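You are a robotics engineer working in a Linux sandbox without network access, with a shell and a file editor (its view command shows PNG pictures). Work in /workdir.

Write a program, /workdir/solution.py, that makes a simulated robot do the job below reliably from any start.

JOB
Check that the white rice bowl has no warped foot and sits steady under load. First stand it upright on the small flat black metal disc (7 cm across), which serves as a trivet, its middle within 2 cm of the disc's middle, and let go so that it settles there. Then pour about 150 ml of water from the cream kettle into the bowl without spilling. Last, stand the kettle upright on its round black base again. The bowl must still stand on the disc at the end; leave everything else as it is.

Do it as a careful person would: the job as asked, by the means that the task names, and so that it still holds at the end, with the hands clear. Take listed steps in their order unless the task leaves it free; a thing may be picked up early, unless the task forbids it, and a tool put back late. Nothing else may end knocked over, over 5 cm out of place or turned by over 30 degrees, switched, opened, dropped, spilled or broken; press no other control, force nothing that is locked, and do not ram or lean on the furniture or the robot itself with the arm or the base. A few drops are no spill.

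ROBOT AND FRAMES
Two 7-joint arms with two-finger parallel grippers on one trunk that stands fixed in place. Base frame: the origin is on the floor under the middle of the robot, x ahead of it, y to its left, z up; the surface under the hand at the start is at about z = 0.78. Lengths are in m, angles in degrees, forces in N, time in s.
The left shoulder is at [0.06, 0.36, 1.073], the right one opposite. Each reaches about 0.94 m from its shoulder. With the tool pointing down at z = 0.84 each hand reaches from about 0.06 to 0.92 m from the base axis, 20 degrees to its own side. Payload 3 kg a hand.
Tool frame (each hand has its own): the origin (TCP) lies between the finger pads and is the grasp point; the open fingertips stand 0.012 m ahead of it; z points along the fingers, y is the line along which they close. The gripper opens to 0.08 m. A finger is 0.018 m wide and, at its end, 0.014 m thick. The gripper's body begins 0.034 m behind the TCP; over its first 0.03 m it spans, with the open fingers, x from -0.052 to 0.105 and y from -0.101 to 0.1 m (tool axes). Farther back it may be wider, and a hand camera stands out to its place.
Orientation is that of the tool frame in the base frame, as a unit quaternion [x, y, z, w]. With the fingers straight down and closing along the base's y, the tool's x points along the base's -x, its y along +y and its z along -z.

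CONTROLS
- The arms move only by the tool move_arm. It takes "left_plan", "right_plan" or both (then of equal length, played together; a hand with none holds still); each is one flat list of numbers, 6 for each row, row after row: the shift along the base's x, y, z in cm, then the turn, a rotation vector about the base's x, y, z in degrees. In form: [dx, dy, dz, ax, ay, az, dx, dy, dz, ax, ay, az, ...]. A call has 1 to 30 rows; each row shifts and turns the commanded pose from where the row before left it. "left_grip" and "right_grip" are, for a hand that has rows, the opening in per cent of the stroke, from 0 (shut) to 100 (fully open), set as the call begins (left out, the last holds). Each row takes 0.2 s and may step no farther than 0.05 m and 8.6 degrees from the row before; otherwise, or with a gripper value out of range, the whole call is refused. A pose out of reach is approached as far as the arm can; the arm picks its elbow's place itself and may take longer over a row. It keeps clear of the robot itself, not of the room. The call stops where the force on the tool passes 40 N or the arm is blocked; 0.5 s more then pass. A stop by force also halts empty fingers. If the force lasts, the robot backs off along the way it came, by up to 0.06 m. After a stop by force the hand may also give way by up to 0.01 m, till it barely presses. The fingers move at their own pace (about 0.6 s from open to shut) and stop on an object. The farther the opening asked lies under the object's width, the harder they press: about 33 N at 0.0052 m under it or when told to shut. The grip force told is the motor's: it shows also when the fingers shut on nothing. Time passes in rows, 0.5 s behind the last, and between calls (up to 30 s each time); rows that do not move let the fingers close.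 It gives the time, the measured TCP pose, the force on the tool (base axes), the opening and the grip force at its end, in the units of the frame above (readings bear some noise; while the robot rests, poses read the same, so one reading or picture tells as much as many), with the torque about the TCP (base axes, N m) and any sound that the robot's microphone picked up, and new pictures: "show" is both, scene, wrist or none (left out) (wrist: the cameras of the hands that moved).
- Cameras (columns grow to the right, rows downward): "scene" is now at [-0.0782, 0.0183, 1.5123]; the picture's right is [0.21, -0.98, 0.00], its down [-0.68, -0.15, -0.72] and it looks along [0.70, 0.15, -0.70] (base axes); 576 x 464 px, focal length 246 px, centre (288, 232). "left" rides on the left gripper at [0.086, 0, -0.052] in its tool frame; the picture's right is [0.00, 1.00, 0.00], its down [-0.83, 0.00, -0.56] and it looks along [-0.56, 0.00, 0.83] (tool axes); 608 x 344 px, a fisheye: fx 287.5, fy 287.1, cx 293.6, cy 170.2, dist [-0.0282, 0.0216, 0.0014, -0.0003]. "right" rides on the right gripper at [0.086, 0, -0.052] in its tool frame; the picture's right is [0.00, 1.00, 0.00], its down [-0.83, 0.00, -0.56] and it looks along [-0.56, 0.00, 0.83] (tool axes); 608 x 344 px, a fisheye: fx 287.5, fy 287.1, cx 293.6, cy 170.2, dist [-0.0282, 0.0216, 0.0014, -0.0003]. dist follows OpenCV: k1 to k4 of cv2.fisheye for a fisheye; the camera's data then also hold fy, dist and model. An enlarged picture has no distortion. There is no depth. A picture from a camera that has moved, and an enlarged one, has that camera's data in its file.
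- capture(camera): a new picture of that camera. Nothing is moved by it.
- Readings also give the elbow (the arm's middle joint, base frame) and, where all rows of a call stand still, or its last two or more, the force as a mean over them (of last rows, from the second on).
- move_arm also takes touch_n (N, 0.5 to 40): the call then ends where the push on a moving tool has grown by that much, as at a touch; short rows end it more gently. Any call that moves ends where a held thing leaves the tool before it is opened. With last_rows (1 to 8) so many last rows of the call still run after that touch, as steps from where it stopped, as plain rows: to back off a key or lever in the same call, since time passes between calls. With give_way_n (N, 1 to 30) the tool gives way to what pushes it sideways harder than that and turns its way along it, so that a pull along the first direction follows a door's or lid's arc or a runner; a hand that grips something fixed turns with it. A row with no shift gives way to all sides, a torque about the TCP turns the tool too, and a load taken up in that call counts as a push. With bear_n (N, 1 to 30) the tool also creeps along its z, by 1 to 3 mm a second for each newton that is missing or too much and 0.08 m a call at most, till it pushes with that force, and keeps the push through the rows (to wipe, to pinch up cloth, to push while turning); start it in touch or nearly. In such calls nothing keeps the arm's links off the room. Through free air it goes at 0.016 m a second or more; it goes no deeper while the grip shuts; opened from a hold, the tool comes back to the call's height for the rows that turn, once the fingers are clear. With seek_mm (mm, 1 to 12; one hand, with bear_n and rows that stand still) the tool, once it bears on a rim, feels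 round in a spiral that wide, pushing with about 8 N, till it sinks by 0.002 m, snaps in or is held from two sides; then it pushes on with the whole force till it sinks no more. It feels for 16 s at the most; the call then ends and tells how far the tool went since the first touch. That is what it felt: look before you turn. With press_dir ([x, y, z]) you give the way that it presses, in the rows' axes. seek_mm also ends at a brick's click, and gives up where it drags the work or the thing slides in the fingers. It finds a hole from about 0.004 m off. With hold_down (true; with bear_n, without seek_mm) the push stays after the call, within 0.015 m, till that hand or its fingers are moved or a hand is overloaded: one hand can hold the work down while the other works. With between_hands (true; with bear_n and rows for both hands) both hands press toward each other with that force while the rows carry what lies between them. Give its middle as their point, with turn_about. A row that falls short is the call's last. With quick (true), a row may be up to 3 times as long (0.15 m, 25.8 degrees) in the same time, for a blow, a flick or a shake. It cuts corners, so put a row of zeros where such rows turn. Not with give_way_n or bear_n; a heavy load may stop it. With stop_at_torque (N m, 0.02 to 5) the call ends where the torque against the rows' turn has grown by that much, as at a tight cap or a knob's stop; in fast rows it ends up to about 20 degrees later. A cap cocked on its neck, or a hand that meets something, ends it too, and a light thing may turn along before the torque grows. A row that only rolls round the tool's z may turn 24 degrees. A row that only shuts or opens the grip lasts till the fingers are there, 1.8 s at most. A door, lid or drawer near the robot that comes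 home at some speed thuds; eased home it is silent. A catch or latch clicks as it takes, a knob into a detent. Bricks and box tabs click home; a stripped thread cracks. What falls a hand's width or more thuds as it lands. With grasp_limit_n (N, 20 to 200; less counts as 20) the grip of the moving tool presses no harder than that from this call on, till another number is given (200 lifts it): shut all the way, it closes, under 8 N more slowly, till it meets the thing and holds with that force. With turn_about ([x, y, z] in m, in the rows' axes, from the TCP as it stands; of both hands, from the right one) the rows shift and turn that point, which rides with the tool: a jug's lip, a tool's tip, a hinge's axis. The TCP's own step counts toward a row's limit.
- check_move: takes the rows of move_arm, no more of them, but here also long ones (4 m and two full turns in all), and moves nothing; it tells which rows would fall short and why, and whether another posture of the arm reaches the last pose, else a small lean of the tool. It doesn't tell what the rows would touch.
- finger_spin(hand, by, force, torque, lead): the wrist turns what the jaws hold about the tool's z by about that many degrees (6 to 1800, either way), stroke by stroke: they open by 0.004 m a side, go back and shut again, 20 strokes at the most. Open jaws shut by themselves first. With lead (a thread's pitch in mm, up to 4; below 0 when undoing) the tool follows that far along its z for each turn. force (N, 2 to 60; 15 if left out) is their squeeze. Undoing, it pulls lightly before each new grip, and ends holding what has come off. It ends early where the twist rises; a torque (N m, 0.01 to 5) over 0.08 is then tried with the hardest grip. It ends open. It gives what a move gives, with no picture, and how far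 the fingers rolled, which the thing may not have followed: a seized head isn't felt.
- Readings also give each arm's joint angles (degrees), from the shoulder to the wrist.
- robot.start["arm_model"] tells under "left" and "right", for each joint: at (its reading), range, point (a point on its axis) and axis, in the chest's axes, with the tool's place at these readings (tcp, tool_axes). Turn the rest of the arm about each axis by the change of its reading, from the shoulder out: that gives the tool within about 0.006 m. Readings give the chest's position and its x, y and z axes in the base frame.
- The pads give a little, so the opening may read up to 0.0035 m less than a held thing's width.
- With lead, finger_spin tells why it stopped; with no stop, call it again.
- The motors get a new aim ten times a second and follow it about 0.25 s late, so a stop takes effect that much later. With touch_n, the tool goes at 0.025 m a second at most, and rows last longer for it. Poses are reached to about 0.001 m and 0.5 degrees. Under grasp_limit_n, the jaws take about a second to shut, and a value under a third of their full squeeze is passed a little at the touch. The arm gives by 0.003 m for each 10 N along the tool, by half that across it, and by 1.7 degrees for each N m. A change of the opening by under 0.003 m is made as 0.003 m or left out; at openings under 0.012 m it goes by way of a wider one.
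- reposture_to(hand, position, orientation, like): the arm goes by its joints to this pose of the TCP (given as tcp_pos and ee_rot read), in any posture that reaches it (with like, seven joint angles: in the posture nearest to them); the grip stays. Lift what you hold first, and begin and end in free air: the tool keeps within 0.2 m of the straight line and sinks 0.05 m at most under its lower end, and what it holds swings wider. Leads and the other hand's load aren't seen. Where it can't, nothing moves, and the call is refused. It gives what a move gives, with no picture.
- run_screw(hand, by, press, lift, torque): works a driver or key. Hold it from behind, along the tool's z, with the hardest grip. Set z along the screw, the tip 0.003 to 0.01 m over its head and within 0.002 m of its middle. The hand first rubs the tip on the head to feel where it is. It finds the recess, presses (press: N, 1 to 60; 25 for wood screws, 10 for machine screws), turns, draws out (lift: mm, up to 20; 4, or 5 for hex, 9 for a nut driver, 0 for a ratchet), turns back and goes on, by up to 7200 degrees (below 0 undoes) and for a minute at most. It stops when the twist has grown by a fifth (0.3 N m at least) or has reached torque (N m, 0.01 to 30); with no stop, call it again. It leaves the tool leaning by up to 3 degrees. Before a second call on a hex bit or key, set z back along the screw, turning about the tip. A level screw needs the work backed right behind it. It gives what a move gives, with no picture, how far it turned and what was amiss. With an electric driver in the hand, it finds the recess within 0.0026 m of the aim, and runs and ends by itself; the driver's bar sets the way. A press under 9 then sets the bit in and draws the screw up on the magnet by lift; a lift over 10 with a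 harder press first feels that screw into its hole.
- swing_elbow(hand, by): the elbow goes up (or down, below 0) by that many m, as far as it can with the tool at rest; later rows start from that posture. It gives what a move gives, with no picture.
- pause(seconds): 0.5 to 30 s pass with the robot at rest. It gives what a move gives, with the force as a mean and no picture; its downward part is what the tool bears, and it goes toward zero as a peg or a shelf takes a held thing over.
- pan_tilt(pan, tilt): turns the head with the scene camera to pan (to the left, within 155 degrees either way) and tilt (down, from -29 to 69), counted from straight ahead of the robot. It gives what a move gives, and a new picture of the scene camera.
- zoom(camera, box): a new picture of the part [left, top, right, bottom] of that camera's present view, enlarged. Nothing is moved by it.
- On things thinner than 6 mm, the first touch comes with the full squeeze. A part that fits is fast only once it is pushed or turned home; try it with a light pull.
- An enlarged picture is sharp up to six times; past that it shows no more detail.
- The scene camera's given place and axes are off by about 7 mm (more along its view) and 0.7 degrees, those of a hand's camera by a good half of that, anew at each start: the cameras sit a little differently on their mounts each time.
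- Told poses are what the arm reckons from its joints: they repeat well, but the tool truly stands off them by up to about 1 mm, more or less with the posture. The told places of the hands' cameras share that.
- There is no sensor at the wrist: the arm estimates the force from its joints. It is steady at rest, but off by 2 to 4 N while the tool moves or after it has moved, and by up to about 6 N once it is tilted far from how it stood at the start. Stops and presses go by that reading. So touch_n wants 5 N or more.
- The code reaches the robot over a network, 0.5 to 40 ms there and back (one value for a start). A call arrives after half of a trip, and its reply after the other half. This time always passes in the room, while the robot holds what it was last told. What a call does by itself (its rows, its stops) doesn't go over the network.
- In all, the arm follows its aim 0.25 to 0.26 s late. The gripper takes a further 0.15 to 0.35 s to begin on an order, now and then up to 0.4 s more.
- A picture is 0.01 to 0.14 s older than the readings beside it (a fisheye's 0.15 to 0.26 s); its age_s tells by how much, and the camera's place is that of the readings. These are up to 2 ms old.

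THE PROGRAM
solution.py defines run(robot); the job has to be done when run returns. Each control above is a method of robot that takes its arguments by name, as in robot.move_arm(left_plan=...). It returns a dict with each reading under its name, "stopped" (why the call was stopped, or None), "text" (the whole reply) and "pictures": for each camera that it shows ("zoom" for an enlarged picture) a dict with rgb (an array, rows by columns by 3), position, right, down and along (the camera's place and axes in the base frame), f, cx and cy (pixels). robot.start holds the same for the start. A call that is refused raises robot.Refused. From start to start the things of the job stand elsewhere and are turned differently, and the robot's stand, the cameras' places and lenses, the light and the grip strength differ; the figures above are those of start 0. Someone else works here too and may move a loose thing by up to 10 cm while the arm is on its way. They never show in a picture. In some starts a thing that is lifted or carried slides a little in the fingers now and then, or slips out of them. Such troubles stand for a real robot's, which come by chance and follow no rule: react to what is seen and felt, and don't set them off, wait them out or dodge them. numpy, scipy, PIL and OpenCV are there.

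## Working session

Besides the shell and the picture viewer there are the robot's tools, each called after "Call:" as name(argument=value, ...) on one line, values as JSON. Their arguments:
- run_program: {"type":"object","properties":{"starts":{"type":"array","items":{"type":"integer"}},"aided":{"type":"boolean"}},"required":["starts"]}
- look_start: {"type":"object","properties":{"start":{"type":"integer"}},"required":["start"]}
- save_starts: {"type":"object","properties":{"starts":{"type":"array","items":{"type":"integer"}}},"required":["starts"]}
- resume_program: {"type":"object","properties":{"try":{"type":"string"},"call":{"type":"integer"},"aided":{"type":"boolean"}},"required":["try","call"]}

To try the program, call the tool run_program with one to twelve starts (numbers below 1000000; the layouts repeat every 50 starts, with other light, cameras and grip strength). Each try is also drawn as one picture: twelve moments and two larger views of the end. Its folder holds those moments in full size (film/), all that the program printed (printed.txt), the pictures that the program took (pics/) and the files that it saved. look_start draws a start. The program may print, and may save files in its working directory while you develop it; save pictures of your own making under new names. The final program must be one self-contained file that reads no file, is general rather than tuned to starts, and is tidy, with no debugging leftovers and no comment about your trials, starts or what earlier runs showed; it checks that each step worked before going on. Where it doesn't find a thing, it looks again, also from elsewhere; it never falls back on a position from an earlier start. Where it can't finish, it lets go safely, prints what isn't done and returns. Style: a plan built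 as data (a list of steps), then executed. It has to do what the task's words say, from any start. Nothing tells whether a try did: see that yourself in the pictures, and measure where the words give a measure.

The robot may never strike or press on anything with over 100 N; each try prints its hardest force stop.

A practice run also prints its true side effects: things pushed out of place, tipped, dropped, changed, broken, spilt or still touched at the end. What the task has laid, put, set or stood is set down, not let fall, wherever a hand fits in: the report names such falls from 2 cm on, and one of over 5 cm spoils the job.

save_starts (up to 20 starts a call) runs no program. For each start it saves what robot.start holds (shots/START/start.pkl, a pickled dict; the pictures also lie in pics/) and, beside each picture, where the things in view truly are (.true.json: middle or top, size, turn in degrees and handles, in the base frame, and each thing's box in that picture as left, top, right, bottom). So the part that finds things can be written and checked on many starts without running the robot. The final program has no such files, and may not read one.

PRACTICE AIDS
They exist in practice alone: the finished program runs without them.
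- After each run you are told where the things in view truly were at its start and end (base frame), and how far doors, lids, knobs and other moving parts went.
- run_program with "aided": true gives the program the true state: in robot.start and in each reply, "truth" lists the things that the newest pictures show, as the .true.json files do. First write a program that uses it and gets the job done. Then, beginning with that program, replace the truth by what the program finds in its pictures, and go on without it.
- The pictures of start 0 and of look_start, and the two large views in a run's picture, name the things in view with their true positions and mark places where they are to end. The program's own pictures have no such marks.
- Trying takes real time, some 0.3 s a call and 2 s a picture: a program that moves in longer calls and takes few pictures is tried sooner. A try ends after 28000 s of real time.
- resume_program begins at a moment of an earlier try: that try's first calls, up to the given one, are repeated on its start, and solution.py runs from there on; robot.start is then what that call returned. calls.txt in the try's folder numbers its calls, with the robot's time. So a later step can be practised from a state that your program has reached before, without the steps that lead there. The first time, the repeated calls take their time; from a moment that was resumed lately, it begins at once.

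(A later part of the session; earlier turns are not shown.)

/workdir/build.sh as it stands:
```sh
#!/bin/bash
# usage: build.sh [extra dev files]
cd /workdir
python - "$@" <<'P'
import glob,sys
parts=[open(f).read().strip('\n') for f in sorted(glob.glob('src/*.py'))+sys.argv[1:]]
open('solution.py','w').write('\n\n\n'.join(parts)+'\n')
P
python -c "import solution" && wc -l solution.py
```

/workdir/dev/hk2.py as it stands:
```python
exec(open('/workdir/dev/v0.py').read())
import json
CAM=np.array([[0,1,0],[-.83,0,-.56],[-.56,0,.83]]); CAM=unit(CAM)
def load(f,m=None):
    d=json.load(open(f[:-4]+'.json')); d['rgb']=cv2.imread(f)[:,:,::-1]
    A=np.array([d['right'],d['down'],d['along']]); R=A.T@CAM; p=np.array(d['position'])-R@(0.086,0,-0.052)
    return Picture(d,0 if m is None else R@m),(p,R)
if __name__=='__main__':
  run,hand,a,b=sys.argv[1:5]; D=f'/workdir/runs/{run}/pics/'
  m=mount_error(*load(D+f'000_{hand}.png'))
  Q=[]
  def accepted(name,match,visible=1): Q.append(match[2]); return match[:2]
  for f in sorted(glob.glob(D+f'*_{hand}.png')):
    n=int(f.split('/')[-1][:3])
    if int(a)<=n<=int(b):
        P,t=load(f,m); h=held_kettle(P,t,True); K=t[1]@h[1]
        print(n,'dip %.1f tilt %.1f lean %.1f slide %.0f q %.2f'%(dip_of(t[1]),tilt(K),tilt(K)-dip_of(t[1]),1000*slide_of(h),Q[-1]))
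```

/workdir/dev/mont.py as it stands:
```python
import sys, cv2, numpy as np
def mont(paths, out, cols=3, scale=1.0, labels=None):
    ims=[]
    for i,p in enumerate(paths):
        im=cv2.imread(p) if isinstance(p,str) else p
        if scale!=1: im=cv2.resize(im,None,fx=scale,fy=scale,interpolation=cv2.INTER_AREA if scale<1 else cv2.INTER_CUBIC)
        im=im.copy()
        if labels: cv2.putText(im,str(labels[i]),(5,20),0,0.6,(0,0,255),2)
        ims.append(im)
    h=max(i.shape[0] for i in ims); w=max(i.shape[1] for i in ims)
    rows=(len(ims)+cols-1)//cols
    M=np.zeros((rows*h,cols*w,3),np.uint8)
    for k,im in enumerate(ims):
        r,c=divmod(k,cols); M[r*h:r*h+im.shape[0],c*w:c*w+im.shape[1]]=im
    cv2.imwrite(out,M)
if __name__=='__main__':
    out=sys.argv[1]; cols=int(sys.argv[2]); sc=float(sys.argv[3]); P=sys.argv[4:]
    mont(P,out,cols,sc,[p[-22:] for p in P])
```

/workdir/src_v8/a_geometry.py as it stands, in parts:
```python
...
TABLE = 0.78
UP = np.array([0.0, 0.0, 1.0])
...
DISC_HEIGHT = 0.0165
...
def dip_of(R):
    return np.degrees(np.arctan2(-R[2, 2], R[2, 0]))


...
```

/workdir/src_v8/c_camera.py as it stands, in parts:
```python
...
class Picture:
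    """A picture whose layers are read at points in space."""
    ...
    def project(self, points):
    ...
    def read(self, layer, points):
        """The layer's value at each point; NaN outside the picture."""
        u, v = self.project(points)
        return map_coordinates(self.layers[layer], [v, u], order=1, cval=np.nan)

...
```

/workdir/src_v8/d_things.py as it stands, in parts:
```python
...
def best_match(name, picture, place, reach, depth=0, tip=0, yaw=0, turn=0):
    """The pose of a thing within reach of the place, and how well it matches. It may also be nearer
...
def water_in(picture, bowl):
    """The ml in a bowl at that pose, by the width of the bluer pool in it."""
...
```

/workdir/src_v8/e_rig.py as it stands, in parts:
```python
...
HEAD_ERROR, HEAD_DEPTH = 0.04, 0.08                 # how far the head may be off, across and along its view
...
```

Call:
resume_program(try="070_start619", call=84, aided=true)

```text
start 619: the program ran to its end; ended at 167 s after 2 calls; force stops 1, the hardest at 40 N; side effects: kettle is still touched; picture: runs/071_start619/film.png
truly, at the start (base frame, m): rice bowl middle [0.526, 0.304, 0.812], turned -21.0 degrees; burner cap middle [0.436, 0.454, 0.788], turned -54.0 degrees; kettle middle [0.79, -0.066, 0.894], turned -90.0 degrees; microwave power dial middle [0.59, 0.597, 0.974], turned to 180.0 degrees (shut 0.0, open 180.0); kettle lid middle [0.791, -0.038, 0.995], turned to -0.0 degrees (shut 0.0, open 82.0); microwave timer dial middle [0.59, 0.597, 0.877], turned to -0.0 degrees (shut 0.0, open 300.0); kettle switch middle [0.693, -0.09, 0.818], turned to -0.0 degrees (shut 0.0, open 14.0); mug middle [0.713, 0.449, 0.828], turned -80.0 degrees; sponge middle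 [0.53, -0.25, 0.795]; kettle base middle [0.79, -0.035, 0.791], turned -90.0 degrees; mug middle [0.849, 0.448, 0.828], turned -92.0 degrees; urn lid middle [0.691, -0.51, 1.187], turned -90.0 degrees
truly, at the end (base frame, m): rice bowl middle [0.438, 0.455, 0.828], turned 23.0 degrees; burner cap middle [0.436, 0.454, 0.788], turned -54.0 degrees; kettle middle [0.763, -0.037, 0.894], turned -175.0 degrees; kettle switch middle [0.73, 0.057, 0.818], turned to 0.0 degrees (shut 0.0, open 14.0); kettle lid middle [0.791, -0.035, 0.995], turned to -0.0 degrees (shut 0.0, open 82.0); kettle base middle [0.79, -0.035, 0.791], turned -90.0 degrees; sponge middle [0.53, -0.25, 0.795]; mug middle [0.851, 0.198, 0.828], turned -86.0 degrees; urn lid middle [0.691, -0.51, 1.187], turned -90.0 degrees; urn tap lever middle [0.535, -0.51, 0.953], turned to 0.0 degrees (shut 0.0, open 60.0); mug middle [0.846, 0.324, 0.828], turned -103.0 degrees; urn heat dial middle [0.582, -0.45, 0.831], turned to 180.0 degrees (shut 180.0, open 0.0)
truly, parts that move: microwave power dial turns from 0 (shut) to 180 (open) degrees: 180 at the start, 180 to 180 on the way, 180 at the end; kettle lid turns from 0 (shut) to 82 (open) degrees: -0 at the start, -0 to -0 on the way, -0 at the end; microwave timer dial turns from 0 (shut) to 300 (open) degrees: -0 at the start, -0 to -0 on the way, -0 at the end; kettle switch turns from 0 (shut) to 14 (open) degrees: -0 at the start, -0 to -0 on the way, 0 at the end; urn tap lever turns from 0 (shut) to 60 (open) degrees: 0 at the start, 0 to 0 on the way, 0 at the end; lunch box lid turns from 0 (shut) to 105 (open) degrees: -0 at the start, -0 to -0 on the way, -0 at the end; urn heat dial turns from 180 (shut) to 0 (open) degrees: 180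 at the start, 180 to 180 on the way, 180 at the end
start 161.9 tcp [0.6887, -0.0422, 0.9003] rot [0.706, 0.034, 0.706, -0.034] F [-0.5, -2.6, 1.8] T [-0.11, 0.34, 0.1] open 0.0564 0.0 None [27.5, 45.0, 17.1, 102.3, -133.8, 74.2, -32.7] None
    kettle [0.759, -0.038, 0.894] -175.0 0 [[0.666, -0.046, 0.909]]
    kettle base [0.79, -0.035, 0.791] -90.0 0 None
grip 165.6 tcp [0.689, -0.0423, 0.9016] rot [0.706, 0.034, 0.706, -0.034] F [1.2, -2.4, 1.5] T [0.09, 0.3, 0.13] open 0.0 0.7 stopped in row 2 (left hand): the force on the tool passed its limit at 40 N (the readings are from after the stop); the commanded pose is now the measured one [27.4, 44.9, 17.1, 102.2, -133.7, 74.1, -32.8] None
    kettle [0.763, -0.037, 0.894] -175.0 0 [[0.67, -0.045, 0.909]]
    kettle base [0.79, -0.035, 0.791] -90.0 0 None
t: 165.6
left_tcp_pos: [0.689, -0.0423, 0.9016]
left_ee_rot: [0.706, 0.034, 0.706, -0.034]
left_ft_force: [1.2, -2.4, 1.5]
left_mean force: [4.35, -2.9, 0.1]
left_wrist_torque: [0.09, 0.3, 0.13]
left_opening: 0.0
left_gripper_force: 0.7
left_joint angles: [27.4, 44.9, 17.1, 102.2, -133.7, 74.1, -32.8]
left_elbow: [0.2959, 0.21, 1.241]
right_tcp_pos: [0.3201, -0.52, 1.2787]
right_ee_rot: [-0.004, 1.0, -0.002, -0.002]
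right_ft_force: [1.4, -1.3, -0.4]
right_mean force: [1.41, -1.22, -0.88]
right_wrist_torque: [0.21, 0.22, 0.09]
right_opening: 0.0478
right_gripper_force: 0.1
right_joint angles: [1.5, -46.7, -18.8, 125.8, -14.0, 99.2, -14.3]
right_elbow: [-0.1158, -0.391, 1.3469]
left joints allow a turn about the tool's z of: [180.0, -170.0]
chest position: [0.0002, 0.0001, 1.073]
chest axes: [[1.0, 0.0, -0.0001], [0.0, 1.0, 0.0], [0.0001, 0.0, 1.0]]
head pan, tilt: [5.0, 44.9]
stops so far
after 166.5 tcp [0.6885, -0.0425, 0.9015] rot [0.706, 0.034, 0.706, -0.034] F [2.2, -2.1, 0.9] T [0.11, 0.35, 0.15] open 0.0 0.7 None [27.5, 44.8, 17.1, 102.3, -133.7, 74.1, -32.8] None
    kettle [0.763, -0.037, 0.894] -175.0 0 [[0.67, -0.045, 0.909]]
    kettle base [0.79, -0.035, 0.791] -90.0 0 None
```

```bash
cd /workdir && ./build.sh && export OMP_NUM_THREADS=1 && cat > dev/wz.py <<'EOF'
exec(open('/workdir/dev/hk2.py').read().split("if __name__")[0])
import os
def zoom(f):
    d=json.load(open(f[:-4]+'.json')); d['rgb']=cv2.imread(f)[:,:,::-1]; return Picture(d)
def series(run,place):
    D=f'/workdir/runs/{run}/pics/'
    F=sorted(glob.glob(D+'*.png')); 
    # last long stretch of zooms between two scene pictures
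    groups=[[]]
    for f in F:
        if 'scene' in f: groups.append([])
        else: groups[-1].append(f)
    g=max(groups,key=lambda g:sum('zoom' in f for f in g))
    Z=[f for f in g if 'zoom' in f]
    pose=None; out=[]
    box=None
    for f in g:
        if 'zoom' in f:
            P=zoom(f); u,v=P.project(place+0.04*UP); h,w=P.layers['bright'].shape
            if abs(u-w/2)>0.15*w or abs(v-h/2)>0.15*h: continue
            if pose is None:
                pose=best_match('bowl',P,place,0.03,depth=HEAD_DEPTH,tip=10)[:2]; continue
            try: out.append('%s:%.0f'%(os.path.basename(f)[:3],water_in(P,pose)))
            except Trouble: out.append('hid')
        else:
            P,t=load(f); out.append('[d%.1f]'%dip_of(t[1]))
    return out
if __name__=='__main__':
    print(' '.join(series(sys.argv[1],np.array([float(sys.argv[2]),float(sys.argv[3]),TABLE+DISC_HEIGHT]))))
EOF
python dev/wz.py 070_start620 0.468 0.324; tail -75 runs/070_start620/calls.txt | tr '\n' ';'; echo; ls runs/070_start614/pics | grep png | head -30 | tr '\n' ' '
```

```text
1354 solution.py
097:0 [d-0.0] [d0.2] [d-7.3] [d19.7] [d33.3] [d34.6] [d46.0] 121:0 [d48.7] 123:0 [d51.6] 125:0 [d54.4] 127:0 [d57.2] 129:0 [d60.2] 132:0 [d63.6] 134:0 [d66.1] 136:0 [d69.2] 138:0 [d72.5] 140:0 [d75.0] 142:0 [d78.0] 144:0 [d80.9] 146:49 149:64 151:75 153:78 [d82.3] 155:86 157:86 [d83.5] 159:93 161:93 [d84.1] 163:100 165:103 [d85.2] 167:99 169:102 [d86.0] 172:126 [d75.2] 176:116 [d78.0] 178:116 [d80.9] 180:128 [d83.9] 182:131 [d84.8] 185:128 187:130 [d85.5] 189:132 191:132 [d86.3] 193:135 195:136 [d87.2] 197:137 199:137 [d88.0] 201:136 203:137 [d88.8] 205:138 208:138 [d89.6] 210:139 212:140 [d90.5] 214:139 216:140 [d91.2] 218:140 220:141 [d92.0] 222:142 224:143 [d92.8] 226:149 228:160 [d77.9] 233:173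 [d0.1] [d-8.1] [d-0.1]
144 241.3 s move_arm;145 245.9 s pause;146 246.8 s move_arm;147 247.1 s zoom;148 248.3 s move_arm;149 248.7 s zoom;150 249.9 s move_arm;151 250.3 s zoom;152 251.5 s move_arm;153 251.8 s zoom;154 252.7 s move_arm;155 253.0 s zoom;156 254.1 s pause;157 254.1 s zoom;158 254.9 s move_arm;159 255.3 s zoom;160 256.4 s pause;161 256.4 s zoom;162 257.2 s move_arm;163 257.6 s zoom;164 258.6 s pause;165 258.7 s zoom;166 259.4 s move_arm;167 259.7 s zoom;168 260.8 s pause;169 260.8 s zoom;170 261.6 s move_arm;171 261.9 s zoom;172 263.0 s pause;173 263.1 s zoom;174 263.8 s move_arm;175 264.2 s zoom;176 265.2 s pause;177 265.3 s zoom;178 266.1 s move_arm;179 266.3 s zoom;180 267.4 s pause;181 267.4 s zoom;182 268.2 s move_arm;183 268.5 s zoom;184 269.5 s pause;185 269.6 s zoom;186 270.4 s move_arm;187 270.7 s zoom;188 271.8 s pause;189 271.8 s zoom;190 272.6 s move_arm;191 273.0 s zoom;192 274.0 s pause;193 274.1 s zoom;194 274.8 s move_arm;195 275.1 s zoom;196 276.2 s pause;197 276.2 s zoom;198 279.4 s move_arm;199 284.0 s pause;200 284.9 s move_arm;201 285.3 s zoom;202 291.9 s move_arm;203 295.2 s move_arm;204 295.2 s zoom;205 299.5 s move_arm;206 300.5 s move_arm;207 305.2 s move_arm;208 306.2 s move_arm;209 311.7 s move_arm;210 313.6 s move_arm;211 316.8 s move_arm;212 318.7 s move_arm;213 319.6 s move_arm;214 326.5 s move_arm;215 329.2 s move_arm;216 330.2 s pan_tilt;217 330.3 s zoom;218 330.8 s zoom;
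000_left.png 000_right.png 000_scene.png 005_scene.png 006_zoom.png 007_zoom.png 008_zoom.png 009_zoom.png 017_left.png 020_left.png 025_left.png 029_left.png 032_left.png 035_left.png 045_scene.png 046_zoom.png 047_zoom.png 048_zoom.png 049_zoom.png 058_left.png 060_left.png 065_left.png 069_left.png 073_left.png 075_left.png 083_left.png 087_zoom.png 088_scene.png 089_zoom.png 090_zoom.png 
```

```bash
cd /workdir && export OMP_NUM_THREADS=1 && cat > dev/wz2.py <<'EOF'
exec(open('/workdir/dev/wz.py').read().split("if __name__=='__main__':\n    print")[0])
from collections import Counter
import pickle
def place_of(run):
    D=f'/workdir/runs/{run}/pics/'; C=Counter(); E={}
    for f in glob.glob(D+'*_zoom.json'):
        d=json.load(open(f)); k=json.dumps([d[x] for x in('position','along','f','cx','cy')]); C[k]+=1; E[k]=f
    f=E[C.most_common(1)[0][0]]; P=zoom(f[:-5]+'.png'); h,w=P.layers['bright'].shape; d=P.data
    ray=np.array([(w/2-d['cx'])/d['f'],(h/2-d['cy'])/d['f'],1])@P.axes
    p=P.eye+ray*(TABLE+DISC_HEIGHT+0.04-P.eye[2])/ray[2]
    return p-0.04*UP
for pat in sys.argv[1:]:
    for d in sorted(glob.glob(f'/workdir/runs/{pat}*')):
        run=os.path.basename(d)
        try: S=series(run,place_of(run))
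        except Exception as e: print(run,e); continue
        S=[s.split(':')[-1] for s in S]
        first=next((i for i,s in enumerate(S) if s.isdigit() and int(s)>0 and i>6),0)
        S=[s for s in S[max(first-1,0):] if not(s[0]=='[' and float(s[2:-1])<30)]
        # compress: keep only the 3 readings before each tip-back and the settled one
        out=[]; last=None
        for i,s in enumerate(S):
            if s[0]=='[':
                v=float(s[2:-1])
                if last is not None and v<last-1.5:
                    out.append('(d%.0f '%last+' '.join([x for x in S[:i] if x[0]!='['][-4:])+' -> '+S[i+1]+')' if i+1<len(S) else '')
                last=v
        print(run[:3],run[9:],'first',S[0],' '.join(out),flush=True)
EOF
(timeout 560 python dev/wz2.py 062 070_start60 070_start611 > /tmp/a.txt &  timeout 560 python dev/wz2.py 068 070_start612 070_start614 070_start615 070_start619 070_start62 > /tmp/b.txt; wait); cat /tmp/a.txt /tmp/b.txt
```

```text
062 400 first [d93.4] (d98 121 121 122 131 -> 158)
062 403 first [d73.6] (d82 123 125 129 137 -> 161)
062 408 first [d96.0] (d97 103 116 122 130 -> 138)
062 413 first [d79.5] (d84 111 115 122 130 -> 141)
062 417 first [d84.9] (d90 128 130 132 134 -> 148)
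062 421 first [d80.8] (d83 116 119 127 142 -> 128) (d93 155 154 157 160 -> 168)
062 426 first [d80.9] (d94 116 122 126 131 -> 120) (d95 145 150 153 158 -> 144)
062 430 first [d96.1] (d98 84 103 119 128 -> 147)
062 436 first [d81.1] (d93 128 129 131 136 -> 127) (d94 151 153 161 164 -> 153)
062 444 first [d82.6] (d91 118 123 126 132 -> 144)
062 445 first [d82.1] (d88 114 124 121 134 -> 145)
062 449 first [d84.3] (d97 124 126 129 136 -> 150)
070 601 first [d96.0] (d99 100 112 119 126 -> 147)
070 605 first [d81.2] (d96 107 115 124 131 -> 159)
070 606 first [d84.2] (d97 128 125 126 136 -> 158)
070 607 first [d89.8] (d91 125 125 125 132 -> 149)
070 611 first [d80.9] (d84 121 123 122 128 -> 128) (d94 132 152 150 158 -> 163)
068 502 first [d82.2] (d90 125 126 128 134 -> 156)
068 503 first [d81.1] (d87 124 126 127 133 -> 164)
068 504 first [d83.6] (d94 124 126 129 134 -> 120) (d95 156 160 161 157 -> 144)
068 509 first [d85.4] (d90 117 122 130 136 -> 150)
068 510 first [d82.7] (d88 124 123 129 137 -> 148)
068 513 first [d85.6] (d90 127 130 132 147 -> 156)
068 516 first [d88.9] (d93 127 128 128 132 -> 151)
068 518 first [d93.4] (d96 80 99 116 128 -> 141)
068 525 first [d80.8] (d95 121 123 126 128 -> 132) (d96 135 140 152 157 -> 159)
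068 533 first [d96.2] (d98 79 100 109 124 -> 145)
068 535 first [d87.1] (d96 129 129 129 132 -> 148)
068 547 first [d81.2] (d91 110 115 123 131 -> 150)
070 612 first [d96.0] (d99 119 116 125 141 -> 152)
070 614 first [d85.6] (d92 112 120 125 134 -> 148)
070 615 first [d80.6] (d85 111 121 121 132 -> 124) (d94 154 152 154 157 -> 149)
070 619 first [d82.3] (d89 104 114 122 129 -> 146)
070 620 first [d80.9] (d86 101 99 101 124 -> 116) (d93 142 143 148 160 -> 174)
070 622 first [d82.6] (d91 125 126 124 136 -> 150)
070 623 first [d81.2] (d88 112 122 125 130 -> 155)
```

```bash
cd /workdir && python dev/mont.py /tmp/m.png 3 0.85 runs/070_start614/pics/0{20,25,29,32,35,60,69,73,75}_left.png
```

```text
(no output)
```

View /tmp/m.png

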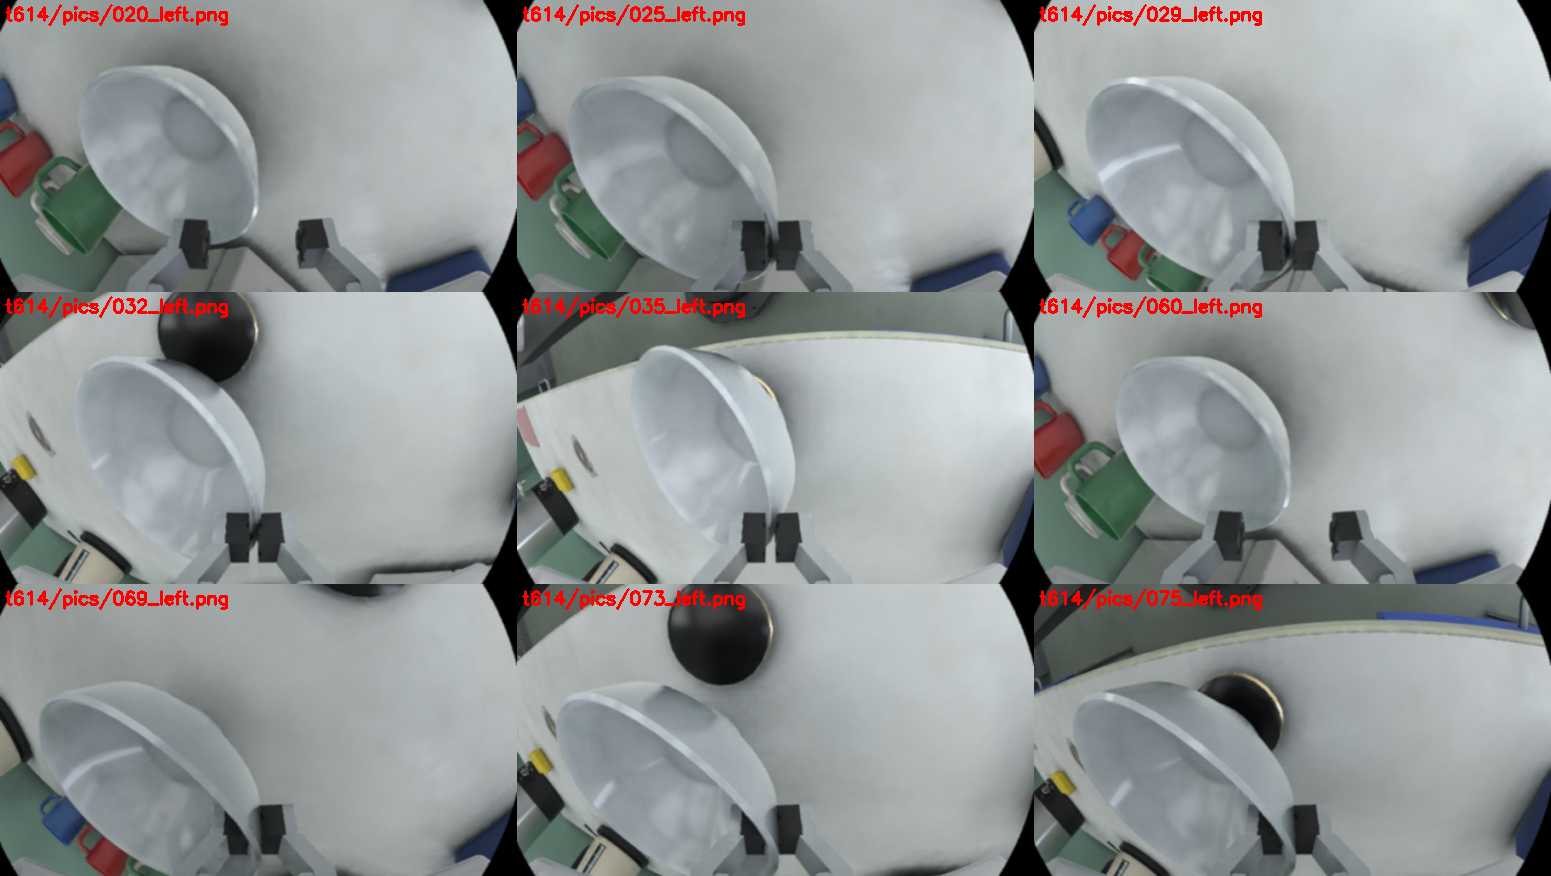

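```bash
cd /workdir && md5sum solution.py
```

```text
d14d4a270345512d7b2d7d947fa519e8  solution.py
```

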